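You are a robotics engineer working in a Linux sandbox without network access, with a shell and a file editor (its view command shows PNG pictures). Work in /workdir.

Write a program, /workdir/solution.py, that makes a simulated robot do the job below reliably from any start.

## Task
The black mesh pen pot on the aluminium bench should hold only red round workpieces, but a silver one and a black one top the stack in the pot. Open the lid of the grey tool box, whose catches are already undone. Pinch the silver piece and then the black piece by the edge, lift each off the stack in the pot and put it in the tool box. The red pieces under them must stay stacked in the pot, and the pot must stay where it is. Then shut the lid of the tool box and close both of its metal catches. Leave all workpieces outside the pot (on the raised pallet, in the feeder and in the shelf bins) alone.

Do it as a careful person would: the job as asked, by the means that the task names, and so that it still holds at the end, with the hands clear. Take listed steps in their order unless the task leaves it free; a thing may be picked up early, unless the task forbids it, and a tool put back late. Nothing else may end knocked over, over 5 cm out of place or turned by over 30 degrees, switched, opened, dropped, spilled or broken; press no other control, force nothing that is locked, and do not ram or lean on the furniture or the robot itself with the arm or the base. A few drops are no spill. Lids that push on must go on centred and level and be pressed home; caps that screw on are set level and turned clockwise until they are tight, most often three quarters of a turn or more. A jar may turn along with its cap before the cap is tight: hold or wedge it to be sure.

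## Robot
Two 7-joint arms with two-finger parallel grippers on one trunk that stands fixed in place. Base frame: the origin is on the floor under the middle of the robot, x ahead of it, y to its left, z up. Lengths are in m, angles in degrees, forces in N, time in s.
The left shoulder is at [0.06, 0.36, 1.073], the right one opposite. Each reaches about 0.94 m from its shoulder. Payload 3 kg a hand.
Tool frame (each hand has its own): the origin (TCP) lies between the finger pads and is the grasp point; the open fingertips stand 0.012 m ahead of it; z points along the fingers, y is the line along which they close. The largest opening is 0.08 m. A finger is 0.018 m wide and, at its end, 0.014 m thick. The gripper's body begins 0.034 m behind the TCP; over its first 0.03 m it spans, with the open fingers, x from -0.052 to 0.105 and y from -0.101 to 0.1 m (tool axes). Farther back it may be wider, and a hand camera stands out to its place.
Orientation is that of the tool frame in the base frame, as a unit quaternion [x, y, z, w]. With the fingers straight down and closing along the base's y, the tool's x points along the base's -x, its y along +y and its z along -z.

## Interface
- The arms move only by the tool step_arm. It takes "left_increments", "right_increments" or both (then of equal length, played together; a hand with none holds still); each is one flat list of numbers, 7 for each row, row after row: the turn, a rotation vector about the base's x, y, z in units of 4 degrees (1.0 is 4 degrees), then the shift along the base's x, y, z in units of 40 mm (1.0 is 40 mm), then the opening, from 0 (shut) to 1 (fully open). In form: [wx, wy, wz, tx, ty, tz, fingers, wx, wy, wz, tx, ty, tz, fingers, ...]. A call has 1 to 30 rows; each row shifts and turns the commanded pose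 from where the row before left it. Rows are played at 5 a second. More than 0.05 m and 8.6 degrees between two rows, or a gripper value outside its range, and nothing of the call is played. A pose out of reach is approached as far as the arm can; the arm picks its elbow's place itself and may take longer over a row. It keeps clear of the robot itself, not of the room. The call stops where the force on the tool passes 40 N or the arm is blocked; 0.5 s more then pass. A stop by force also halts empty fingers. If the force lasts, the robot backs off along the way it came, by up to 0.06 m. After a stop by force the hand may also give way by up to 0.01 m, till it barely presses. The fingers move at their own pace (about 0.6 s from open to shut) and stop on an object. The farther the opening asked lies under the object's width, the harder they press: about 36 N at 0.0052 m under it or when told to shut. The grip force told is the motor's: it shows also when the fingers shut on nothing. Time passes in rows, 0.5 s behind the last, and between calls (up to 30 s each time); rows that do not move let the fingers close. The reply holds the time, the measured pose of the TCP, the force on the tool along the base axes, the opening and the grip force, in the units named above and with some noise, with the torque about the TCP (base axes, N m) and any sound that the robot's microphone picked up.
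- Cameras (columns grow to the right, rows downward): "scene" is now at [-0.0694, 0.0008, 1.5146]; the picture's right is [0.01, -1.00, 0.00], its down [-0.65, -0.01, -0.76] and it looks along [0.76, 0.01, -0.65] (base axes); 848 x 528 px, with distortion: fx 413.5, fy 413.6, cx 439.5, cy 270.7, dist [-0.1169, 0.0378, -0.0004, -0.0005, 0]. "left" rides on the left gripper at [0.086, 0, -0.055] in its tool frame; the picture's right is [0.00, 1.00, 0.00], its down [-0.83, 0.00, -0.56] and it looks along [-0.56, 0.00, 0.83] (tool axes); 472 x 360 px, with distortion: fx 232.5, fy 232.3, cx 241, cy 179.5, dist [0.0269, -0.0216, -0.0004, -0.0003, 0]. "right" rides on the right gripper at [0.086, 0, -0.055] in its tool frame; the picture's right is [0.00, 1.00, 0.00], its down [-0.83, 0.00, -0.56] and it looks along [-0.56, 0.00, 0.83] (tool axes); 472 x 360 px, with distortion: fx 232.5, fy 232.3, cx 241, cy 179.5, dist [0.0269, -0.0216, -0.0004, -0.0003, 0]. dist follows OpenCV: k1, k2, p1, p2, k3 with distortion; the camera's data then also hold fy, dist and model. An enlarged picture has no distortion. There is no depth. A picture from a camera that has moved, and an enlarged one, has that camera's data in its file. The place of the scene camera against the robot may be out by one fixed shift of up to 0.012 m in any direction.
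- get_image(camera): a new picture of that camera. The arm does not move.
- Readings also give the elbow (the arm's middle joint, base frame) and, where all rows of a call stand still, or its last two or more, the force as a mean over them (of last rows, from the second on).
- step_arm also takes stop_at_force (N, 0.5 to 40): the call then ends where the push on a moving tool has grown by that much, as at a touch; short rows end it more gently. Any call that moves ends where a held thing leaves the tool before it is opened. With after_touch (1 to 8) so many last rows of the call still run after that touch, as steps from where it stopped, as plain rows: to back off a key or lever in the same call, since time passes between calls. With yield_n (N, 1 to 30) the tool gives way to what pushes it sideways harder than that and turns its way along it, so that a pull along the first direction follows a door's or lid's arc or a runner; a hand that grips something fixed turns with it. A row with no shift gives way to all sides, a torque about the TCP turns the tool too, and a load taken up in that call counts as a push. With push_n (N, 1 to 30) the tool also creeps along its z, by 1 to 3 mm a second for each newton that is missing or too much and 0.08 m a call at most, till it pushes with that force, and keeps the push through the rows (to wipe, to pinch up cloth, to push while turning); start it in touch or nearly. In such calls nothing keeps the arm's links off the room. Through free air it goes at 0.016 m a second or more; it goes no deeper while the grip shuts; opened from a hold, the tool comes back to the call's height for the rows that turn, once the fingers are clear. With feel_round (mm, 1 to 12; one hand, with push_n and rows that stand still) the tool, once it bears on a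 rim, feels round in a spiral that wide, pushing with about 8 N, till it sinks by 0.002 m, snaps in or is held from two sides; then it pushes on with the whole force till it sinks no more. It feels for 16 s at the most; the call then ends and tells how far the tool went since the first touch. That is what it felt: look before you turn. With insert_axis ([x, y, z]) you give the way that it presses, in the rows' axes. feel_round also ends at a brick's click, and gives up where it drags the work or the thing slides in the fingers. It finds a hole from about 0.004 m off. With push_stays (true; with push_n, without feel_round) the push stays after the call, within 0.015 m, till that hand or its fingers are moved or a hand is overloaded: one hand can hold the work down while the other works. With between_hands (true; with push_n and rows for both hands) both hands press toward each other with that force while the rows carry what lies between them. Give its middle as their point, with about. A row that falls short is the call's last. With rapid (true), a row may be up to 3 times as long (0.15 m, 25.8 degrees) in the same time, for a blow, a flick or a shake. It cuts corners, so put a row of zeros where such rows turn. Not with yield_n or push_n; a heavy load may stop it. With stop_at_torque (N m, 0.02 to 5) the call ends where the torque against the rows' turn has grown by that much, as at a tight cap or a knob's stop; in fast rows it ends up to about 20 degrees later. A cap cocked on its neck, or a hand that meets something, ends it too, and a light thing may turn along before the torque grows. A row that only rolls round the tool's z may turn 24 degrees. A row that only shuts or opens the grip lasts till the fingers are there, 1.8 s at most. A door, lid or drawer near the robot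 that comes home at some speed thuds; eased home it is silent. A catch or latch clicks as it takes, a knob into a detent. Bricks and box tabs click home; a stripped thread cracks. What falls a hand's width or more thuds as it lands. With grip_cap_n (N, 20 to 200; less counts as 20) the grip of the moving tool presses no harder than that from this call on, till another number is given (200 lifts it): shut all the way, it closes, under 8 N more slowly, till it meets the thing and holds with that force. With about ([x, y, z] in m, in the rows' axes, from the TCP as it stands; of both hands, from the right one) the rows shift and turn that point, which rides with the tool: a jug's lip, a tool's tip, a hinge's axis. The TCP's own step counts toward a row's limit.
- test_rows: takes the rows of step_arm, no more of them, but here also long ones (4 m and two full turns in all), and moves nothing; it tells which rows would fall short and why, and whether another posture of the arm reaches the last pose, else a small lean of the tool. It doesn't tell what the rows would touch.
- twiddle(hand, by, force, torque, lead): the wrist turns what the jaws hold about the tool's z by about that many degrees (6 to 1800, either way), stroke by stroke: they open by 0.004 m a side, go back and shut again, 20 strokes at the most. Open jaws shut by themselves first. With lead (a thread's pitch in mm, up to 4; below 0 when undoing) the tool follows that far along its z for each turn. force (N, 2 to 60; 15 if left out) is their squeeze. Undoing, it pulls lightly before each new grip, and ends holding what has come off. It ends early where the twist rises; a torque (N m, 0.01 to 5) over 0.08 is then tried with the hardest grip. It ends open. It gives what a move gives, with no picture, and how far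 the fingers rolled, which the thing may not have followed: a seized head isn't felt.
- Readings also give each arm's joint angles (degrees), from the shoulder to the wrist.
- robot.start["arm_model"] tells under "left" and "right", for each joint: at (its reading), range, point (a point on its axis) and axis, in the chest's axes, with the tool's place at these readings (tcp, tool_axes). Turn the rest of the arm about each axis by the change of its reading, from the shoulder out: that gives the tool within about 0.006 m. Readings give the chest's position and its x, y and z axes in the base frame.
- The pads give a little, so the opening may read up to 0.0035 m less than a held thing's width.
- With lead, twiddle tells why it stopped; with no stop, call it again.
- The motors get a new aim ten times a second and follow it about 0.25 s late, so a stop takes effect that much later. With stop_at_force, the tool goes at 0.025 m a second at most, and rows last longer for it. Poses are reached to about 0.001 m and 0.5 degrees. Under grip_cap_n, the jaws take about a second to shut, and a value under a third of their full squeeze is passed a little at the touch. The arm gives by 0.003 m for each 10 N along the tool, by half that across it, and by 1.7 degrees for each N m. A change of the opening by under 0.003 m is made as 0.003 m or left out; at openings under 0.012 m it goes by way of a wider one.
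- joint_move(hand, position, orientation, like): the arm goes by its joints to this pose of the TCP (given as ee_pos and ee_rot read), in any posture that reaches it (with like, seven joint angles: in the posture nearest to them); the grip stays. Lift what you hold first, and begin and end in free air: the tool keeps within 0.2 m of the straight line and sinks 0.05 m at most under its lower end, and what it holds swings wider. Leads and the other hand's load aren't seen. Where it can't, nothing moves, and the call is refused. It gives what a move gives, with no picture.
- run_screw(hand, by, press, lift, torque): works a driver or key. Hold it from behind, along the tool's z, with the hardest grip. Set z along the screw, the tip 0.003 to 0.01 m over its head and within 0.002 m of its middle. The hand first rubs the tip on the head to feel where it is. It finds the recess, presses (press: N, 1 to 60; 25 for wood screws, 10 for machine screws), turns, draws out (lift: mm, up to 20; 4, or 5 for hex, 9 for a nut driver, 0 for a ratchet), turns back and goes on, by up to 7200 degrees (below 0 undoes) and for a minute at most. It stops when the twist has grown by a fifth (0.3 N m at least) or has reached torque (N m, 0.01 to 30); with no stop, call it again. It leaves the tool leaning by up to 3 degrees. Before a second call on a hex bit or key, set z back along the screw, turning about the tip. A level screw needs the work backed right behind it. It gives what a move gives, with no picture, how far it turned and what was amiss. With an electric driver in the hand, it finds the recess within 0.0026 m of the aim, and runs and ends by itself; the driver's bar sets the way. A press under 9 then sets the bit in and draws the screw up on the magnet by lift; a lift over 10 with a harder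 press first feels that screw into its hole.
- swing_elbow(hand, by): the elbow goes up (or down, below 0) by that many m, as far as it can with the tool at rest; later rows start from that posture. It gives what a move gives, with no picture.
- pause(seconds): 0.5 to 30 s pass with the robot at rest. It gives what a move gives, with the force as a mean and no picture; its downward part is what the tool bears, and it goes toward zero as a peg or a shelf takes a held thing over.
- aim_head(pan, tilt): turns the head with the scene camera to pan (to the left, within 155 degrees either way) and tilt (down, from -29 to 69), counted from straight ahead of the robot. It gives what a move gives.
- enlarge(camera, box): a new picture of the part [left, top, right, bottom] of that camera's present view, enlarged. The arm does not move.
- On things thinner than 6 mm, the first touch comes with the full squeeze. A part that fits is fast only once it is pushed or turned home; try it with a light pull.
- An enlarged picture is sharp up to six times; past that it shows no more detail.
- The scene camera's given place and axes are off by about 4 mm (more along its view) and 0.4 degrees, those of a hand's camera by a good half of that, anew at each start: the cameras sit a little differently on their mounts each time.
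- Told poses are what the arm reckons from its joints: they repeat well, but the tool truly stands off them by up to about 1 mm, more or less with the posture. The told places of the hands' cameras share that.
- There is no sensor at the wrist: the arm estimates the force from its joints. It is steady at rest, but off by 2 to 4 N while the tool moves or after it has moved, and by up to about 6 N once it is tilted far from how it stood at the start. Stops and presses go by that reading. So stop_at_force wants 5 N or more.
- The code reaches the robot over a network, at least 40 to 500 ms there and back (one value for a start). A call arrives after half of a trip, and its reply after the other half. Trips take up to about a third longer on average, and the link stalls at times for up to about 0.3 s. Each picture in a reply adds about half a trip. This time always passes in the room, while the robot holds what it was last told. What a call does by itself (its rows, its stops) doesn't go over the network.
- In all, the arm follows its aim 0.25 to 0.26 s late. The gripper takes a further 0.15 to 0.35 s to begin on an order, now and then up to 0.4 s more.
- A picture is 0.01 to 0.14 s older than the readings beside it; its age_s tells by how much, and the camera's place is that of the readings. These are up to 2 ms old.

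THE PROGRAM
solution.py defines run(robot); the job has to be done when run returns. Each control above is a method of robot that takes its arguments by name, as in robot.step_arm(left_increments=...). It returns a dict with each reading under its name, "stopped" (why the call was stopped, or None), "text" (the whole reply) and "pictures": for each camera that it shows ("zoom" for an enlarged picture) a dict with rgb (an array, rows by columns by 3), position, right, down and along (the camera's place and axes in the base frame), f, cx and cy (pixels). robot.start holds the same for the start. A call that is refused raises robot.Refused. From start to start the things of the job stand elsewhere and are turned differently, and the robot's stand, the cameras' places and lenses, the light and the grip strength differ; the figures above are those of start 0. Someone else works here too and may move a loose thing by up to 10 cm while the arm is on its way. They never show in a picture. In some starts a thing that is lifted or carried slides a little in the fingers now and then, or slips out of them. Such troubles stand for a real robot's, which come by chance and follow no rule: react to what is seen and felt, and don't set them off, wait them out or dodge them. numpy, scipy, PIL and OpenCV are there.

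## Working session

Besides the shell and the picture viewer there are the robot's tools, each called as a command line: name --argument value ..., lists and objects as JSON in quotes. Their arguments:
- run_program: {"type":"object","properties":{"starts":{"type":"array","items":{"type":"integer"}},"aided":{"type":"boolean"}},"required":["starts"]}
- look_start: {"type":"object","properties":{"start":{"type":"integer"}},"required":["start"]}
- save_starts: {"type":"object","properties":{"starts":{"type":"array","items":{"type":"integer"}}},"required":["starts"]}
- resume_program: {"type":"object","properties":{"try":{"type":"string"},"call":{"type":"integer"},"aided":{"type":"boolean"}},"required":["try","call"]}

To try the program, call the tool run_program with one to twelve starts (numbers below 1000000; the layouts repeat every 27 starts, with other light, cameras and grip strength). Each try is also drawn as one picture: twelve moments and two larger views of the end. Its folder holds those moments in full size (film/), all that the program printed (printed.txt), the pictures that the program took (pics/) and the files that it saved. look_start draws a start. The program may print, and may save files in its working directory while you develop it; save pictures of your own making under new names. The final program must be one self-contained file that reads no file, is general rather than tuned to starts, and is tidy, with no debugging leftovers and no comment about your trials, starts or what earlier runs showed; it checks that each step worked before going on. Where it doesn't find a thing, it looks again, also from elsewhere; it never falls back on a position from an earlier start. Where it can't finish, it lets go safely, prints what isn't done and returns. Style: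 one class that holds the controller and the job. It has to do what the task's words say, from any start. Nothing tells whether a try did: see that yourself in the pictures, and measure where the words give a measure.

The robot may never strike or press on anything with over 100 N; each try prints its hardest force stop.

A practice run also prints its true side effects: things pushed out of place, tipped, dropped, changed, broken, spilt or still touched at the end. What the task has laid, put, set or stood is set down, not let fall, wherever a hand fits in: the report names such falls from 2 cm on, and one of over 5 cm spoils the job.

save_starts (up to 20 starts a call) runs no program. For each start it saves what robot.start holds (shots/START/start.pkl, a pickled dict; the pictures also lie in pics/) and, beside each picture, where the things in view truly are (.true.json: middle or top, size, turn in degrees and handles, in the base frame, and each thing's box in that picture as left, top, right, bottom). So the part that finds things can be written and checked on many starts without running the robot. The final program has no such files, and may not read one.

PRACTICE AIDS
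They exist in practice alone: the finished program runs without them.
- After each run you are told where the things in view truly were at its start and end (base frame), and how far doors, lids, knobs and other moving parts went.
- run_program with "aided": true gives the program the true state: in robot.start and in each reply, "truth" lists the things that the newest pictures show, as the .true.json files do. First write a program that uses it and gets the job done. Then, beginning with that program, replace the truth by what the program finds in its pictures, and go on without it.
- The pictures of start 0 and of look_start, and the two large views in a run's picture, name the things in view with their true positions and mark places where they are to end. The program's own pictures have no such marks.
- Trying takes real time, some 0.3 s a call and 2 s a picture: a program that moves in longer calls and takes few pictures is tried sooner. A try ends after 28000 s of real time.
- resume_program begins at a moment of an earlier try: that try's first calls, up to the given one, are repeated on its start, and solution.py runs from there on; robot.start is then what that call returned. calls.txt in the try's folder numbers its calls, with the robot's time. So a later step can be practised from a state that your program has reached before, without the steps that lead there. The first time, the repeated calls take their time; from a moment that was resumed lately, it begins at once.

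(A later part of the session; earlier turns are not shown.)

run_program --starts '[19,3,5,7,10,12]' --aided true

```text
start 19: the program ran to its end; ended at 1220 s after 506 calls; force stops 0; side effects: stock black is still touched; picture: runs/022_start19/film.png
truly, at the start (base frame, m): tool box lid middle [0.522, -0.161, 0.946], turned to -0.0 degrees (shut 0.0, open 105.0); round workpiece middle [0.53, 0.26, 0.897], turned -90.0 degrees; tool box middle [0.523, -0.163, 0.841], turned 100.0 degrees; round workpiece middle [0.53, 0.26, 0.874], turned -90.0 degrees; tool box left catch middle [0.436, -0.309, 0.861], turned to 100.0 degrees (shut 0.0, open 100.0); tool box right catch middle [0.656, -0.269, 0.861], turned to 100.0 degrees (shut 0.0, open 100.0); round workpiece middle [0.53, 0.26, 0.852], turned -90.0 degrees
truly, at the end (base frame, m): tool box lid middle [0.492, 0.008, 0.994], turned to 105.0 degrees (shut 0.0, open 105.0); round workpiece middle [0.481, -0.224, 0.804], turned -25.0 degrees; tool box middle [0.522, -0.163, 0.841], turned 100.0 degrees; round workpiece middle [0.34, -0.466, 1.293], turned -175.0 degrees; tool box left catch middle [0.435, -0.309, 0.861], turned to 100.0 degrees (shut 0.0, open 100.0); tool box right catch middle [0.655, -0.269, 0.861], turned to 100.0 degrees (shut 0.0, open 100.0); round workpiece middle [0.542, 0.249, 0.852], turned -76.0 degrees
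truly, parts that move: tool box lid turns from 0 (shut) to 105 (open) degrees: -0 at the start, -0 to 105 on the way, 105 at the end; tool box left catch turns from 0 (shut) to 100 (open) degrees: 100 at the start, 100 to 100 on the way, 100 at the end; tool box right catch turns from 0 (shut) to 100 (open) degrees: 100 at the start, 100 to 100 on the way, 100 at the end; emergency stop button slides from 0 (shut) to 6 (open) mm: 0 at the start, 0 to 0 on the way, 0 at the end; TEST key slides from 0 (shut) to 2 (open) mm: -0 at the start, -0 to -0 on the way, -0 at the end; main switch turns from 0 (shut) to 90 (open) degrees: 0 at the start, 0 to 0 on the way, 0 at the end; top bench drawer unit drawer slides from 0 (shut) to 455 (open) mm: 0 at the start, 0 to 0 on the way, 0 at the end; FEED key slides from 0 (shut) to 2 (open) mm: -0 at the start, -0 to -0 on the way, -0 at the end
While trying to put the silver piece in the box: the piece is not between the fingers.
While trying to put the silver piece in the box: the piece is not between the fingers.
While trying to put the black piece in the box: the piece is not between the fingers.
While trying to put the black piece in the box: the piece is not between the fingers.
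While trying to put the black piece in the box: the black piece was not found.
While trying to put the black piece in the box: the piece is not between the fingers.
While trying to put the black piece in the box: the black piece is not where it was expected.
While trying to put the black piece in the box: the black piece is not where it was expected.
While trying to put the black piece in the box: the black piece was not found.
While trying to put the black piece in the box: the black piece was not found.
While trying to put the black piece in the box: the black piece is not where it was expected.
While trying to put the black piece in the box: the black piece was not found.
Not done: put the black piece in the box; shut the lid; close the left catch; close the right catch.

start 3: the program ran to its end; ended at 1051 s after 472 calls; force stops 0; side effects: stock silver on the floor; picture: runs/022_start3/film.png
truly, at the start (base frame, m): tool box lid middle [0.629, -0.106, 0.946], turned to -0.0 degrees (shut 0.0, open 105.0); round workpiece middle [0.877, 0.057, 0.897], turned -135.0 degrees; tool box middle [0.628, -0.104, 0.841], turned -47.0 degrees; round workpiece middle [0.877, 0.057, 0.874], turned -135.0 degrees; tool box left catch middle [0.624, 0.066, 0.861], turned to 100.0 degrees (shut 0.0, open 100.0); tool box right catch middle [0.459, -0.086, 0.861], turned to 100.0 degrees (shut 0.0, open 100.0); round workpiece middle [0.877, 0.057, 0.852], turned -135.0 degrees
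truly, at the end (base frame, m): tool box lid middle [0.748, -0.231, 0.994], turned to 105.0 degrees (shut 0.0, open 105.0); round workpiece middle [0.644, 0.367, 0.011], turned -55.0 degrees; tool box middle [0.631, -0.103, 0.841], turned -48.0 degrees; round workpiece middle [0.877, 0.057, 0.874], turned -135.0 degrees; tool box left catch middle [0.627, 0.067, 0.861], turned to 100.0 degrees (shut 0.0, open 100.0); tool box right catch middle [0.462, -0.084, 0.861], turned to 100.0 degrees (shut 0.0, open 100.0); round workpiece middle [0.877, 0.057, 0.852], turned -135.0 degrees
truly, parts that move: tool box lid turns from 0 (shut) to 105 (open) degrees: -0 at the start, -0 to 105 on the way, 105 at the end; tool box left catch turns from 0 (shut) to 100 (open) degrees: 100 at the start, 100 to 100 on the way, 100 at the end; tool box right catch turns from 0 (shut) to 100 (open) degrees: 100 at the start, 100 to 100 on the way, 100 at the end; main switch turns from 0 (shut) to 90 (open) degrees: 0 at the start, 0 to 0 on the way, 0 at the end; FEED key slides from 0 (shut) to 2 (open) mm: -0 at the start, -0 to -0 on the way, -0 at the end; TEST key slides from 0 (shut) to 2 (open) mm: -0 at the start, -0 to -0 on the way, -0 at the end; emergency stop button slides from 0 (shut) to 6 (open) mm: 0 at the start, 0 to 0 on the way, 0 at the end; top bench drawer unit drawer slides from 0 (shut) to 455 (open) mm: 0 at the start, 0 to 0 on the way, 0 at the end
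While trying to put the silver piece in the box: the piece is not between the fingers.
While trying to put the silver piece in the box: no arm can do this here.
While trying to put the silver piece in the box: the silver piece was not found.
While trying to put the silver piece in the box: the silver piece was not found.
While trying to put the silver piece in the box: the silver piece was not found.
While trying to put the silver piece in the box: the silver piece was not found.
Not done: put the silver piece in the box; put the black piece in the box; shut the lid; close the left catch; close the right catch.

start 5: the program ran to its end; ended at 245 s after 127 calls; force stops 0; side effects: none; picture: runs/022_start5/film.png
truly, at the start (base frame, m): tool box lid middle [0.498, -0.134, 0.946], turned to -0.0 degrees (shut 0.0, open 105.0); round workpiece middle [0.53, 0.21, 0.897], turned -90.0 degrees; tool box middle [0.498, -0.136, 0.841], turned 89.0 degrees; round workpiece middle [0.53, 0.21, 0.874], turned -90.0 degrees; tool box left catch middle [0.383, -0.262, 0.861], turned to 100.0 degrees (shut 0.0, open 100.0); tool box right catch middle [0.607, -0.266, 0.861], turned to 100.0 degrees (shut 0.0, open 100.0); round workpiece middle [0.53, 0.21, 0.852], turned -90.0 degrees; round workpiece middle [0.53, 0.21, 0.829], turned -90.0 degrees; pen pot middle [0.53, 0.21, 0.829], turned -90.0 degrees; round workpiece middle [0.53, 0.21, 0.807], turned -90.0 degrees
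truly, at the end (base frame, m): tool box lid middle [0.501, 0.037, 0.994], turned to 105.0 degrees (shut 0.0, open 105.0); round workpiece middle [0.475, 0.026, 0.791], turned 152.0 degrees; tool box middle [0.499, -0.136, 0.841], turned 89.0 degrees; round workpiece middle [0.53, 0.21, 0.874], turned -90.0 degrees; tool box left catch middle [0.385, -0.263, 0.861], turned to 100.0 degrees (shut 0.0, open 100.0); tool box right catch middle [0.609, -0.266, 0.861], turned to 100.0 degrees (shut 0.0, open 100.0); round workpiece middle [0.53, 0.21, 0.852], turned -90.0 degrees
truly, parts that move: tool box lid turns from 0 (shut) to 105 (open) degrees: -0 at the start, -0 to 105 on the way, 105 at the end; tool box left catch turns from 0 (shut) to 100 (open) degrees: 100 at the start, 100 to 100 on the way, 100 at the end; tool box right catch turns from 0 (shut) to 100 (open) degrees: 100 at the start, 100 to 100 on the way, 100 at the end; emergency stop button slides from 0 (shut) to 6 (open) mm: 0 at the start, 0 to 0 on the way, 0 at the end; TEST key slides from 0 (shut) to 2 (open) mm: -0 at the start, -0 to -0 on the way, -0 at the end; FEED key slides from 0 (shut) to 2 (open) mm: -0 at the start, -0 to -0 on the way, -0 at the end; main switch turns from 0 (shut) to 90 (open) degrees: 0 at the start, 0 to 0 on the way, 0 at the end; top bench drawer unit drawer slides from 0 (shut) to 455 (open) mm: 0 at the start, 0 to 0 on the way, 0 at the end
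While trying to put the silver piece in the box: the piece is not between the fingers.
While trying to put the silver piece in the box: no arm can do this here.
While trying to put the silver piece in the box: no arm can do this here.
While trying to put the silver piece in the box: no arm can do this here.
While trying to put the silver piece in the box: no arm can do this here.
Not done: put the silver piece in the box; put the black piece in the box; shut the lid; close the left catch; close the right catch.

start 7: the program ran to its end; ended at 603 s after 277 calls; force stops 0; side effects: none; picture: runs/022_start7/film.png
truly, at the start (base frame, m): tool box lid middle [0.468, 0.018, 0.946], turned to -0.0 degrees (shut 0.0, open 105.0); round workpiece middle [0.48, 0.26, 0.897], turned -90.0 degrees; tool box middle [0.468, 0.02, 0.841], turned -97.0 degrees; round workpiece middle [0.48, 0.26, 0.874], turned -90.0 degrees; tool box left catch middle [0.595, 0.134, 0.861], turned to 100.0 degrees (shut 0.0, open 100.0); tool box right catch middle [0.372, 0.16, 0.861], turned to 100.0 degrees (shut 0.0, open 100.0); round workpiece middle [0.48, 0.26, 0.852], turned -90.0 degrees
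truly, at the end (base frame, m): tool box lid middle [0.449, -0.153, 0.994], turned to 105.0 degrees (shut 0.0, open 105.0); round workpiece middle [0.543, -0.015, 0.804], turned -7.0 degrees; tool box middle [0.469, 0.019, 0.841], turned -97.0 degrees; round workpiece middle [0.504, 0.153, 0.8], turned -173.0 degrees; tool box left catch middle [0.595, 0.133, 0.861], turned to 100.0 degrees (shut 0.0, open 100.0); tool box right catch middle [0.373, 0.16, 0.861], turned to 100.0 degrees (shut 0.0, open 100.0); round workpiece middle [0.48, 0.26, 0.852], turned -90.0 degrees
truly, parts that move: tool box lid turns from 0 (shut) to 105 (open) degrees: -0 at the start, -0 to 105 on the way, 105 at the end; tool box left catch turns from 0 (shut) to 100 (open) degrees: 100 at the start, 100 to 100 on the way, 100 at the end; tool box right catch turns from 0 (shut) to 100 (open) degrees: 100 at the start, 100 to 100 on the way, 100 at the end; main switch turns from 0 (shut) to 90 (open) degrees: 0 at the start, 0 to 0 on the way, 0 at the end; emergency stop button slides from 0 (shut) to 6 (open) mm: 0 at the start, 0 to 0 on the way, 0 at the end; FEED key slides from 0 (shut) to 2 (open) mm: -0 at the start, -0 to -0 on the way, -0 at the end; TEST key slides from 0 (shut) to 2 (open) mm: -0 at the start, -0 to -0 on the way, -0 at the end; top bench drawer unit drawer slides from 0 (shut) to 455 (open) mm: 0 at the start, 0 to 0 on the way, 0 at the end
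While trying to put the silver piece in the box: the piece is not between the fingers.
While trying to put the black piece in the box: the piece is not between the fingers.
While trying to put the black piece in the box: the black piece is not where it was expected.
While trying to put the black piece in the box: the black piece is not where it was expected.
While trying to put the black piece in the box: no arm can do this here.
While trying to put the black piece in the box: no arm can do this here.
While trying to put the black piece in the box: no arm can do this here.
While trying to put the black piece in the box: no arm can do this here.
Not done: put the black piece in the box; shut the lid; close the left catch; close the right catch.

start 10: the program ran to its end; ended at 468 s after 209 calls; force stops 0; side effects: none; picture: runs/022_start10/film.png
truly, at the start (base frame, m): tool box lid middle [0.471, -0.044, 0.946], turned to -0.0 degrees (shut 0.0, open 105.0); round workpiece middle [0.48, 0.26, 0.897], turned -90.0 degrees; tool box middle [0.469, -0.045, 0.841], turned 21.0 degrees; round workpiece middle [0.48, 0.26, 0.874], turned -90.0 degrees; tool box left catch middle [0.31, 0.015, 0.861], turned to 100.0 degrees (shut 0.0, open 100.0); tool box right catch middle [0.389, -0.195, 0.861], turned to 100.0 degrees (shut 0.0, open 100.0); round workpiece middle [0.48, 0.26, 0.852], turned -90.0 degrees
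truly, at the end (base frame, m): tool box lid middle [0.472, -0.042, 0.946], turned to -0.0 degrees (shut 0.0, open 105.0); tool box middle [0.471, -0.043, 0.841], turned 20.0 degrees; tool box left catch middle [0.331, 0.025, 0.901], turned to 0.0 degrees (shut 0.0, open 100.0); tool box right catch middle [0.408, -0.185, 0.901], turned to 0.0 degrees (shut 0.0, open 100.0); round workpiece middle [0.479, 0.26, 0.852], turned -92.0 degrees
truly, parts that move: tool box lid turns from 0 (shut) to 105 (open) degrees: -0 at the start, -0 to 105 on the way, -0 at the end; tool box left catch turns from 0 (shut) to 100 (open) degrees: 100 at the start, -0 to 100 on the way, 0 at the end; tool box right catch turns from 0 (shut) to 100 (open) degrees: 100 at the start, -0 to 100 on the way, 0 at the end; main switch turns from 0 (shut) to 90 (open) degrees: 0 at the start, 0 to 0 on the way, 0 at the end; FEED key slides from 0 (shut) to 2 (open) mm: -0 at the start, -0 to -0 on the way, -0 at the end; TEST key slides from 0 (shut) to 2 (open) mm: -0 at the start, -0 to -0 on the way, -0 at the end; emergency stop button slides from 0 (shut) to 6 (open) mm: 0 at the start, 0 to 0 on the way, 0 at the end; top bench drawer unit drawer slides from 0 (shut) to 455 (open) mm: 0 at the start, 0 to 0 on the way, 0 at the end
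While trying to put the silver piece in the box: the piece is not between the fingers.
While trying to put the silver piece in the box: the piece is not between the fingers.
While trying to put the black piece in the box: the piece is not between the fingers.
The job is done.

start 12: the program ran to its end; ended at 437 s after 193 calls; force stops 0; side effects: none; picture: runs/022_start12/film.png
truly, at the start (base frame, m): tool box lid middle [0.52, -0.137, 0.946], turned to -0.0 degrees (shut 0.0, open 105.0); round workpiece middle [0.48, 0.21, 0.897], turned -90.0 degrees; tool box middle [0.521, -0.139, 0.841], turned 113.0 degrees; round workpiece middle [0.48, 0.21, 0.874], turned -90.0 degrees; tool box left catch middle [0.466, -0.3, 0.861], turned to 100.0 degrees (shut 0.0, open 100.0); tool box right catch middle [0.673, -0.214, 0.861], turned to 100.0 degrees (shut 0.0, open 100.0); round workpiece middle [0.48, 0.21, 0.852], turned -90.0 degrees
truly, at the end (base frame, m): tool box lid middle [0.514, -0.129, 0.946], turned to -0.0 degrees (shut 0.0, open 105.0); tool box middle [0.515, -0.13, 0.841], turned 112.0 degrees; round workpiece middle [0.53, -0.085, 0.804], turned -67.0 degrees; tool box left catch middle [0.452, -0.272, 0.901], turned to 0.0 degrees (shut 0.0, open 100.0); tool box right catch middle [0.659, -0.187, 0.901], turned to 0.0 degrees (shut 0.0, open 100.0); round workpiece middle [0.482, 0.211, 0.852], turned -90.0 degrees
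truly, parts that move: tool box lid turns from 0 (shut) to 105 (open) degrees: -0 at the start, -0 to 105 on the way, -0 at the end; tool box left catch turns from 0 (shut) to 100 (open) degrees: 100 at the start, -0 to 100 on the way, 0 at the end; tool box right catch turns from 0 (shut) to 100 (open) degrees: 100 at the start, -0 to 100 on the way, 0 at the end; emergency stop button slides from 0 (shut) to 6 (open) mm: 0 at the start, 0 to 0 on the way, 0 at the end; TEST key slides from 0 (shut) to 2 (open) mm: -0 at the start, -0 to -0 on the way, -0 at the end; FEED key slides from 0 (shut) to 2 (open) mm: -0 at the start, -0 to -0 on the way, -0 at the end; main switch turns from 0 (shut) to 90 (open) degrees: 0 at the start, 0 to 0 on the way, 0 at the end; top bench drawer unit drawer slides from 0 (shut) to 455 (open) mm: 0 at the start, 0 to 0 on the way, 0 at the end
While trying to put the silver piece in the box: the piece is not between the fingers.
While trying to put the black piece in the box: the piece is not between the fingers.
The job is done.
```

```bash
cd /workdir && ls && wc -l src/* && cat build.sh && cat src/00_head* src/10_init* src/20_scene*
```

```text
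build.sh
dev_tail.py
devbase.py
drop_tail.py
ed.py
evalbox.py
fing.py
job.py
lg.sh
linefit.py
meas.py
mont.py
p1.txt
p2.txt
pan.py
percdev.py
pics
plandev.py
replay.py
runs
shots
show.py
solution.py
src
src_v1
start0
summ.py
survdev.py
t1.py
t2.py
t3.py
t4.py
t5.py
t6.py
t7.py
t8.py
v
  120 src/00_head.py
   29 src/10_init.py
  155 src/20_scene.py
  223 src/30_see.py
  249 src/40_arm.py
  123 src/50_routes.py
   94 src/60_move.py
  266 src/70_look.py
  175 src/80_job.py
 1434 total
#!/bin/bash
# build.sh [dev|final] [extra tail]
cd /workdir; cat src/[0-9]*.py > solution.py
[ "$1" = dev ] && cat dev_tail.py $2 >> solution.py
python3 -c "import ast;ast.parse(open('/workdir/solution.py').read())" && wc -l solution.py
"""Move the silver and the black workpiece from the pen pot into the tool box.

The program keeps one estimate of the scene (box, lid, pot, bench height and the mounting errors
of the cameras) and updates it by fitting the outlines of the things to every picture.  Each step
is chosen from many ways to do it, by the reach of the arms and their distance from all things.

Box frame: origin on the bench under the box's middle, u from the catches to the hinge, v along
the hinge, z up.  Lengths are in metres and angles in degrees.
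"""
import itertools
from types import SimpleNamespace as Record

import cv2
import numpy as np
from scipy.sparse.csgraph import dijkstra
from scipy.spatial.transform import Rotation

HANDS = ('left', 'right')
EX, EY, EZ = np.eye(3)

# The bench, and how high the other things near the job stand on it.
BENCH_HEIGHT, CLUTTER_HEIGHT = 0.78, 0.07
WORK_MIDDLE, WORK_REACH = (0.6, 0.0), 0.45

# Tool box.
HALF_U, HALF_V, RIM, WALL = 0.0987, 0.1993, 0.123, 0.003
LID_FOOT, LID_TOP, LID_OPEN = 0.124, 0.177, 105.0
HINGE = np.array([0.104, 0.0, 0.124])
TAB = np.array([-0.1055, 0.0, 0.1295])
TAB_WIDTH = 0.070
LID_KNOBS = ((-0.1088, 0, TAB_WIDTH / 2), (-0.1075, 0.112, 0.018), (-0.1075, -0.112, 0.018))
HANDLE_TOP = 0.209
CATCH_PIVOT = np.array([-0.1026, 0.112, 0.092])
CATCH_OPEN, CATCH_LENGTH, CATCH_HALF, CATCH_FACE, CATCH_LIP = 100.0, 0.047, 0.019, 0.0075, 0.0125

# Control box with the colour tester and the feeder, from the foot of its green key.
GREEN_KEY, BLUE_KEY, STOP_COLLAR = np.array([(0, 0, 0.058), (0, -0.041, 0.058), (0.005, -0.093, 0.056)])
PANEL_BLOCKS = [((-0.065, -0.14, 0), (0.07, 0.22, 0.063)), ((-0.025, -0.07, 0), (0.035, 0.08, 0.07)),
                ((-0.02, 0.035, 0), (0.035, 0.08, 0.085)), ((-0.025, -0.12, 0), (0.03, -0.066, 0.105)),
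                ((0.07, -0.14, 0), (0.21, 0.34, 0.08)), ((0.125, 0.125, 0), (0.2, 0.2, 0.215))]

# Pen pot and workpieces; the stack stands on an eraser.
POT_RADIUS, POT_HEIGHT, WIRE = 0.040, 0.098, 0.0018
PIECE_RADIUS, PIECE_HEIGHT, STACK_FOOT = 0.020, 0.0225, 0.0155
STACK = ('red', 'red', 'red', 'black', 'silver')
TO_MOVE = ('silver', 'black')
RED_TINT, SILVER_LEVEL = 0.12, 75
SLANTS = (0, 18, 36, 54, 72, 90)

# Gripper, in the tool frame.
FULL_WIDTH = 0.080
LENS, LENS_AXIS = np.array([(0.086, 0, -0.055), (-0.56, 0, 0.83)])
FINGERTIP = np.array([0.009, 0.014, 0.012])
FINGER_EDGES = (((0.0088, 0.0093, -0.005), (0.0088, 0.0091, 0.011), EY),
                ((0.008, 0.0074, -0.006), (-0.008, 0.0074, -0.006), EY),
                ((0.0088, 0.001, 0.0098), (0.0088, 0.008, 0.0098), EZ),
                ((-0.0088, 0.001, -0.005), (-0.0088, 0.007, -0.005), -EZ))
DOWN = np.diag([-1.0, 1.0, -1.0])
HAND_BALLS = np.array(
    [(0, y, z, r) for y in np.linspace(-0.08, 0.08, 8) for z, r in ((-0.057, 0.023), (-0.085, 0.026))]
    + [(x, y, -0.044, 0.011) for x in (-0.011, 0.011) for y in np.linspace(-0.092, 0.092, 11)]
    + [(0, y, z, 0.018) for y in (-0.088, 0.088) for z in (-0.07, -0.105)]
    + [(-0.038, y, z, 0.016) for y in (-0.007, 0.007) for z in (-0.052, -0.069)]
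    + [(0.088, 0, -0.064, 0.023), (0.062, 0, -0.079, 0.013), (0.04, 0, -0.088, 0.013)]
    + [(x, y * side, -0.128, r) for x, y, r in ((-0.03, 0.03, 0.033), (-0.048, 0.052, 0.027)) for side in (-1, 1)]
    + [(0, 0, -0.125, 0.047), (0, 0, -0.16, 0.047), (0, 0, -0.2, 0.055), (0, 0, -0.245, 0.055)])
HAND_HULL = np.array([(0, -0.06, -0.075, 0.055), (0, 0.06, -0.075, 0.055), (0, 0, -0.01, 0.05),
                      (0.08, 0, -0.07, 0.035), (0, 0, -0.14, 0.07), (0, 0, -0.23, 0.06)])

# Trunk and arms.
MAST_BALLS = np.array([(-0.12, 0, z, 0.09) for z in np.arange(0.8, 1.6, 0.12)])
REST_POINT = np.array([0.33, 0.46, 1.30])
ELBOW_STRETCHED = 36.0
MOST_TRIES, MOST_REPEATS = 10, 4
ROW_TIME, ROW_SHIFT, ROW_TURN, MOST_ROWS = 0.2, 0.04, 4.0, 30

# Places in the estimate: box x, y, yaw; lid angle; catch angles; bench height; pot x, y; middle and axis
# of the piece in question; control box x, y, yaw; shift and turn of each camera and of a single view.
BOX, LID, CATCHES, BENCH = [0, 1, 2], 3, [4, 5], 6
POT, PIECE, PANEL = [7, 8], list(range(9, 15)), [15, 16, 17]
CAMERA = {name: list(range(18 + 6 * i, 24 + 6 * i)) for i, name in enumerate(('scene', *HANDS))}
VIEW = list(range(36, 42))


def turn(axis, degrees):
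    """Rotation matrices about unit axes; broadcasts over leading dimensions."""
    angle = np.radians(np.asarray(degrees, float))[..., None, None]
    cross = np.cross(np.eye(3), np.asarray(axis, float)[..., None, :])
    return np.eye(3) + np.sin(angle) * cross + (1 - np.cos(angle)) * (cross @ cross)


def turn_between(start, end):
    """Rotation vectors (radians) that carry one orientation into the other."""
    change = end @ np.swapaxes(start, -1, -2)
    return Rotation.from_matrix(change.reshape(-1, 3, 3)).as_rotvec().reshape(change.shape[:-1])


def length(vectors):
    return np.sqrt((np.asarray(vectors) ** 2).sum(-1))


def unit(vectors):
    return vectors / np.maximum(length(vectors), 1e-9)[..., None]


def apply(matrices, vectors):
    return (matrices @ np.asarray(vectors, float)[..., None])[..., 0]


def place_balls(shape, point, axes):
    """Balls (x, y, z, radius) that are given in the tool frame, at one or many tool poses."""
    centres = shape[:, :3] @ np.swapaxes(axes, -1, -2) + point[..., None, :]
    return np.concatenate([centres, np.broadcast_to(shape[:, 3:], centres.shape[:-1] + (1,))], -1)


def shortfall(value, enough):
    """A cost that grows from 0 to 1 as a value falls from enough to nothing."""
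    return np.maximum(1 - value / enough, 0) ** 2


class Job:
    """The controller of both arms, and the job that it does."""

    class Trouble(Exception):
        """A step did not go as planned."""

    def __init__(self, robot):
        self.robot = robot
        self.reading = robot.start
        self.arms = {hand: self.read_arm(hand) for hand in HANDS}
        self.way_out = dict.fromkeys(HANDS)
        self.opening = dict.fromkeys(HANDS, FULL_WIDTH)
        self.held = dict.fromkeys(HANDS)
        self.state = np.zeros(VIEW[-1] + 1)
        self.spread = np.eye(len(self.state)) * 1e-8
        self.state[BENCH] = BENCH_HEIGHT
        self.state[CATCHES] = CATCH_OPEN
        self.loosen([BENCH], 0.001)
        self.loosen(CAMERA['scene'], [0.007] * 3 + [0.4] * 3)
        for hand in HANDS:
            self.loosen(CAMERA[hand], [0.002, 0.002, 0.003] + [0.25] * 3)
        self.box_found = self.pot_found = self.panel_found = False
        self.stacked = len(STACK)
        self.stowed = {}
        self.tidy_shots = self.plan = self.taken = self.fell_at = None
        self.failed_plans = []
        self.clicked = False
        self.rest = {hand: self.rest_posture(hand) for hand in HANDS}

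    # ------------------------------------------------------------------ the scene's geometry

    def frame(self, part, state=None, angle=None):
        """Orientation and origin of a part in the base frame, at its estimated or a given angle."""
        state = self.state if state is None else state
        if part == 'pot':
            return np.eye(3), np.append(state[POT], state[BENCH])
        if part == 'piece':
            middle, axis = state[PIECE[:3]], unit(state[PIECE[3:]])
            across = unit(np.cross(axis, (1, 0.3, -1.6)))
            return np.column_stack([across, np.cross(axis, across), axis]), middle
        x, y, yaw = state[PANEL if part == 'panel' else BOX]
        axes, origin = turn(EZ, yaw), np.array([x, y, state[BENCH]])
        if part == 'lid':
            swing = turn(EY, state[LID] if angle is None else angle)
            return axes @ swing, origin + apply(axes, HINGE - apply(swing, HINGE))
        if part in CATCHES:
            return axes @ turn(-EY, state[part]), origin + axes @ self.catch_pivot(part)
        return axes, origin

    @staticmethod
    def catch_pivot(catch):
        return CATCH_PIVOT * [1, 1 if catch == CATCHES[0] else -1, 1]

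    def locate(self, part, points, state=None, angle=None):
        """Points given in a part's frame, in the base frame."""
        axes, origin = self.frame(part, state, angle)
        return apply(axes, points) + origin

    def in_box(self, points):
        """Whether points lie in or over the box."""
        axes, origin = self.frame('body')
        return (np.abs((points - origin) @ axes)[..., :2] < [HALF_U, HALF_V]).all(-1)

    def on_pot(self, point):
        return length(point - self.locate('pot', POT_HEIGHT * EZ)) < POT_RADIUS + 0.015

    @staticmethod
    def solids():
        """The tool box as blocks: {part: [(low corner, high corner), ...]}."""
        u, v = HALF_U, HALF_V

        def walls(low, high):
            return [((-u, -v, low), (WALL - u, v, high)), ((u - WALL, -v, low), (u, v, high)),
                    ((-u, -v, low), (u, WALL - v, high)), ((-u, v - WALL, low), (u, v, high))]
        roof = [((-u, -v, LID_TOP - WALL), (u, v, LID_TOP))]
        knobs = [((front, at - half, LID_FOOT), (-u, at + half, LID_FOOT + 0.011)) for front, at, half in LID_KNOBS]
        handle = [((-0.006, -0.082, LID_TOP), (0.006, 0.082, HANDLE_TOP))]
        catch = [((-CATCH_FACE, -CATCH_HALF, 0), (0.002 - CATCH_FACE, CATCH_HALF, CATCH_LENGTH)),
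                 ((-CATCH_LIP, -CATCH_HALF, CATCH_LENGTH - 0.002), (0, CATCH_HALF, CATCH_LENGTH))]
        return {'body': walls(0, RIM), 'lid': walls(LID_FOOT, LID_TOP) + roof + knobs + handle,
                CATCHES[0]: catch, CATCHES[1]: catch}

    @staticmethod
    def line(part, start, end, bright=(0, 0, 0), spacing=0.012):
        """Marks along a straight edge; `bright` points to its brighter side, where that is known."""
        start, end = np.array(start, float), np.array(end, float)
        count = max(3, int(length(end - start) / spacing))
        points = start + ((np.arange(count) + 1) / (count + 1))[:, None] * (end - start)
        return Record(part=part, points=points, along=np.tile(unit(end - start), (count, 1)),
                      bright=np.tile(np.array(bright, float), (count, 1)))

    @staticmethod
    def ring(part, radius, height, outward=0.0, upward=0.0):
        """Marks round a level circle, brighter `outward` and `upward` where that is known."""
        spokes = apply(turn(EZ, np.arange(0, 360, 10)), EX)
        return Record(part=part, points=radius * spokes + height * EZ, along=np.cross(EZ, spokes),
                      bright=outward * spokes + upward * EZ)

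    def rectangle(self, part, inset, height, outward=0.0, upward=0.0):
        corners = np.array([(-1, -1, 0), (1, -1, 0), (1, 1, 0), (-1, 1, 0)]) * [HALF_U - inset, HALF_V - inset, 0]
        return [self.line(part, a + height * EZ, b + height * EZ, outward * unit(a + b) + upward * EZ)
                for a, b in zip(corners, np.roll(corners, -1, axis=0))]

    def shell_marks(self):
        """The edges of the box's body and lid; shut, they have a dark seam between them."""
        marks = self.rectangle('body', 0, 0.0005, upward=-1) + self.rectangle('lid', -0.0005, LID_TOP)
        if self.state[LID] < 2:
            marks += self.rectangle('body', 0, RIM + 0.001, upward=1)
        else:
            marks += self.rectangle('body', 0.0018, RIM, outward=1) + self.rectangle('lid', 0.0004, LID_FOOT)
        for u, v in itertools.product((-HALF_U, HALF_U), (-HALF_V, HALF_V)):
            marks += [self.line('body', (u, v, 0), (u, v, RIM)), self.line('lid', (u, v, LID_FOOT), (u, v, LID_TOP))]
        return marks

    def catch_marks(self, catch):
        marks = [self.line(catch, (-CATCH_FACE, v, 0.004), (-CATCH_FACE, v, CATCH_LENGTH), spacing=0.004)
                 for v in (-CATCH_HALF, CATCH_HALF)]
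        return marks + [self.line(catch, (u, -CATCH_HALF, z), (u, CATCH_HALF, z), spacing=0.005)
                        for u, z in ((0, CATCH_LENGTH), (-CATCH_FACE, CATCH_LENGTH))]

    def front_marks(self, shot):
        """The tab and the knobs on the lid, and the catches."""
        marks, low, top = [], LID_FOOT + 0.0015, LID_FOOT + 0.0098
        for front, middle, half in LID_KNOBS:
            marks.append(self.line('lid', (front, middle - half, low), (front, middle + half, low), spacing=0.006))
            for v in (middle - half, middle + half):
                marks += [self.line('lid', (front, v, LID_FOOT), (front, v, top)),
                          self.line('lid', (front, v, top), (-HALF_U, v, top))]
        return marks + self.catch_marks(CATCHES[0]) + self.catch_marks(CATCHES[1])

    def box_marks(self, shot):
        return self.shell_marks() + self.front_marks(shot)

    @staticmethod
    def only(mark, kept):
        return Record(part=mark.part, points=mark.points[kept], along=mark.along[kept], bright=mark.bright[kept])

    def pot_marks(self, shot):
        """The near half of the pot's foot, and both sides of its wire rim."""
        eye = shot.eye - self.frame('pot')[1]
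        foot = self.ring('pot', POT_RADIUS, 0.001, outward=1)
        marks = [self.only(foot, foot.bright @ unit(eye * [1, 1, 0]) > -0.1)]
        for side in (-1, 1):
            rim = self.ring('pot', POT_RADIUS - WIRE, POT_HEIGHT - WIRE)
            rim.bright = side * unit(np.cross(rim.along, eye - rim.points))
            rim.points = rim.points + WIRE * rim.bright
            marks.append(rim)
        return marks

    def piece_marks(self, shot):
        """The edges of a piece that face a camera."""
        axes, middle = self.frame('piece')
        eye = (shot.eye - middle) @ axes
        marks = []
        for end in (-0.5, 0.5):
            rim = self.ring('piece', PIECE_RADIUS - 0.0002, 0.99 * end * PIECE_HEIGHT)
            face_seen = 2 * end * unit(eye)[2] > 0.15
            marks.append(self.only(rim, face_seen | (rim.points[:, :2] @ eye[:2] > PIECE_RADIUS ** 2)))
        if length(eye[:2]) > 0.25 * abs(eye[2]) + PIECE_RADIUS:
            grazing, half = np.degrees(np.arccos(PIECE_RADIUS / length(eye[:2]))), PIECE_HEIGHT / 2 * EZ
            for edge in PIECE_RADIUS * apply(turn(EZ, [-grazing, grazing]), unit(eye * [1, 1, 0])):
                marks.append(self.line('piece', edge - half, edge + half, spacing=0.003))
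        return marks

    def plain_marks(self, shot):
        """Rings on the faces of a piece that are turned to a camera, along which it should see no edge."""
        axes, middle = self.frame('piece')
        eye = (shot.eye - middle) @ axes
        marks = [self.ring('piece', radius, np.copysign(PIECE_HEIGHT / 2, eye[2]))
                 for radius in (0.005, 0.012) if abs(unit(eye)[2]) > 0.45]
        for height in (-0.005, 0, 0.005):
            band = self.ring('piece', PIECE_RADIUS, height)
            marks.append(self.only(band, (unit(eye - band.points) * band.points).sum(-1) > 0.4 * PIECE_RADIUS))
        return marks

    def finger_marks(self, shot):
        """The edges of the fingertips, which tie a hand's camera to its tool."""
        marks = []
        for side in (-1, 1):
            for start, end, bright in FINGER_EDGES:
                ends = (np.array([start, end]) + shot.width / 2 * EY) * [1, side, 1]
                marks.append(self.line('tool', *ends, np.multiply(bright, [1, side, 1]), spacing=0.0015))
        return marks
```

```bash
cd /workdir && cat src/80_job*
```

```text
    # ------------------------------------------------------------------ the job

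    def approach(self, find_plans, route, watch):
        """Bring a hand to the start of the best route, and give the hand and the route as seen from there."""
        for _ in range(3):
            plans = find_plans()
            if not plans:
                raise self.Trouble('no arm can do this here')
            self.plan, hand = plans[0], plans[0].hand
            self.park(HANDS[hand == 'left'])
            self.travel(hand, self.plan.path[0])
            watch(hand)
            way = route(*self.plan.choice)
            if length(way.points[0] - self.pose(hand)[0]) < 0.02:
                if not self.held[hand] and self.opening[hand] != way.opening:
                    self.grip(hand, way.opening, grip_cap_n=200)
                self.way_out[hand] = way.points[0], way.axes[0]
                return hand, way
        raise self.Trouble('things keep moving')

    def swing_lid(self, end):
        """Take the lid by its tab and lead it to one of its ends."""
        if round(self.state[LID]) == end:
            return
        hand, way = self.approach(lambda: self.lid_plans(min(end, LID_OPEN - 1)), self.lid_route, self.watch_box)
        self.move(hand, way.points[:1], way.axes[:1])
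        self.move(hand, way.points[1:2], way.axes[1:2], stop_at_force=10)
        self.settle(hand, way.points[1], way.axes[1])
        if abs(self.grip(hand, 0, grip_cap_n=25) - TAB_WIDTH) > 0.005:
            raise self.Trouble('the fingers missed the tab of the lid')
        if not self.follow(hand, way.points[2:-2], way.axes[2:-2], speed=0.08):
            reached = 1 + np.argmin(length(way.points[1:-1] - self.pose(hand)[0]))
            self.follow(hand, way.points[reached:0:-1], way.axes[reached:0:-1], speed=0.05)
            raise self.Trouble('the lid was blocked')
        self.way_out[hand] = way.points[-1], way.axes[-1]
        self.move(hand, way.points[-2:-1], way.axes[-2:-1], speed=0.005)
        self.grip(hand, FULL_WIDTH)
        self.move(hand, way.points[-1:], way.axes[-1:])
        self.state[LID], self.way_out[hand] = end, None
        self.watch_box(hand, (0, LID_OPEN))
        if round(self.state[LID]) != end:
            raise self.Trouble('the lid slipped from the fingers')

    def take_piece(self, colour):
        """Pinch the piece in question and lift it."""
        hand, way = self.approach(self.pick_plans, self.pick_route, lambda hand: self.watch_piece(hand, colour))
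        self.move(hand, way.points[:2], way.axes[:2])
        self.watch_piece(hand, colour)
        way = self.pick_route(*self.plan.choice)
        self.move(hand, way.points[1:2], way.axes[1:2])
        self.touch_down(hand, way.points[2], way.axes[2], 0.002 * way.on_rim, way.early)
        self.stacked = STACK.index(colour)
        self.grip(hand, 0, grip_cap_n=200)
        self.held[hand], self.taken = way.hold, (self.plan.path[0], way.points[:3], way.axes[:3])
        self.check_hold(hand)
        self.move(hand, way.points[3:], way.axes[3:], speed=0.05)
        self.way_out[hand] = None
        self.watch_hold(hand, *self.look(hand))

    def touch_down(self, hand, point, axes, beyond, early):
        """Go to a point, or on down by `beyond`, but no farther than to a touch, which may come `early`."""
        for _ in range(4):
            before = self.pose(hand)[0]
            if self.follow(hand, [point - beyond * EZ], [axes], speed=0.02, stop_at_force=6):
                return
            here = self.pose(hand)[0]
            if min(length(here - point) / 0.004, length(here - before) / 0.002) < 1:
                break
        if length(here - point) > early:
            raise self.Trouble(f'the {hand} hand met something on its way down')
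        self.move(hand, [here + 0.0005 * EZ], [axes])

    def set_down(self, hand, points, axes):
        """Lower a held piece through poses till it stands, let go of it and go back."""
        self.move(hand, points[:-1], axes[:-1], speed=0.06)
        self.touch_down(hand, points[-1], axes[-1], 0.004, PIECE_HEIGHT)
        hold, (point, tool) = self.held[hand], self.pose(hand)
        self.held[hand], self.fell_at = None, point + tool @ hold.middle
        self.grip(hand, hold.width + 0.016)
        self.move(hand, points[-2::-1], axes[-2::-1])
        self.way_out[hand] = None

    def stow_piece(self, colour, hand):
        """Set the piece in a hand down in the box."""
        def watch(_):
            self.watch_hold(hand, self.watch_box(hand)[1])

        _, way = self.approach(lambda: self.stow_plans(hand, self.held[hand]), self.stow_route, watch)
        self.set_down(hand, way.points, way.axes)
        if not self.spot_piece(self.look(hand), self.resting_poses(self.fell_at[:2], [WALL], (0, 90)), 0.025):
            raise self.Trouble('the piece is not seen where it was set down')
        self.stowed[colour], self.fell_at = self.state[PIECE[:2]], None

    def move_piece(self, colour):
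        """Bring a piece into the box, from the stack or from where it fell."""
        self.swing_lid(LID_OPEN)
        self.tidy_shots = self.tidy_shots or self.survey()
        if not any(self.held.values()):
            if self.fell_at is None:
                self.state[PIECE] = self.stack_piece()
            else:
                found = self.find_piece(colour)
                place = self.state[PIECE[:3]] if found else self.fell_at
                if self.in_box(place) and not (found and self.pick_plans()):
                    self.stowed[colour], self.fell_at = place[:2], None
                    return
                if not found:
                    raise self.Trouble(f'the {colour} piece was not found')
            self.take_piece(colour)
        self.stow_piece(colour, next(hand for hand in HANDS if self.held[hand]))

    def close_catch(self, catch):
        """Tip a catch up till it clicks."""
        self.swing_lid(0)
        if round(self.state[catch]) == 0:
            return
        hand, way = self.approach(lambda: self.catch_plans(catch), self.catch_route, self.watch_box)
        self.move(hand, way.points[:2], way.axes[:2])
        self.move(hand, way.points[2:3], way.axes[2:3], stop_at_force=10)
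        self.clicked = False
        self.follow(hand, way.points[3:-1], way.axes[3:-1], stop_at_force=12)
        self.state[catch] = 0 if self.clicked else CATCH_OPEN
        self.move(hand, way.points[-1:], way.axes[-1:])
        self.way_out[hand] = None
        if not (self.clicked or self.looks_shut(catch, self.watch_box(hand))):
            raise self.Trouble('the catch did not take')
        self.state[catch] = 0

    def attempt(self, name, step, *arguments):
        """Do a step, after a trouble anew from a fresh survey; tell whether it was done."""
        troubles = []
        while len(troubles) < MOST_TRIES and all(troubles.count(trouble) < MOST_REPEATS for trouble in troubles):
            try:
                if troubles:
                    self.back_off()
                    self.survey()
                step(*arguments)
                return True
            except self.Trouble as trouble:
                print(f'While trying to {name}: {trouble}.')
                troubles.append(str(trouble))
                self.failed_plans += [self.plan] if self.plan else []
                self.plan = None
        return False

    def begin(self):
        for hand in HANDS:
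            self.calibrate(*self.look(hand))
        self.command('aim_head', pan=0, tilt=48)
        self.survey()

    def withdraw(self):
        """Put a piece that is still held back where it was taken from, and bring the arms to rest."""
        self.back_off()
        for hand in HANDS:
            if self.held[hand]:
                posture, points, axes = self.taken
                self.travel(hand, posture)
                self.way_out[hand] = points[0], axes[0]
                self.set_down(hand, points, axes)
            self.park(hand)

    def work(self):
        steps = [('find the tool box and the pot', self.begin), ('open the lid', self.swing_lid, LID_OPEN),
                 *((f'put the {colour} piece in the box', self.move_piece, colour) for colour in TO_MOVE),
                 ('shut the lid', self.swing_lid, 0),
                 *((f'close the {side} catch', self.close_catch, catch) for side, catch in zip(HANDS, CATCHES))]
        while steps and self.attempt(*steps[0]):
            steps.pop(0)
        self.attempt('take the hands away', self.withdraw)
        print('Not done: ' + '; '.join(step[0] for step in steps) + '.' if steps else 'The job is done.')


def run(robot):
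    Job(robot).work()
```

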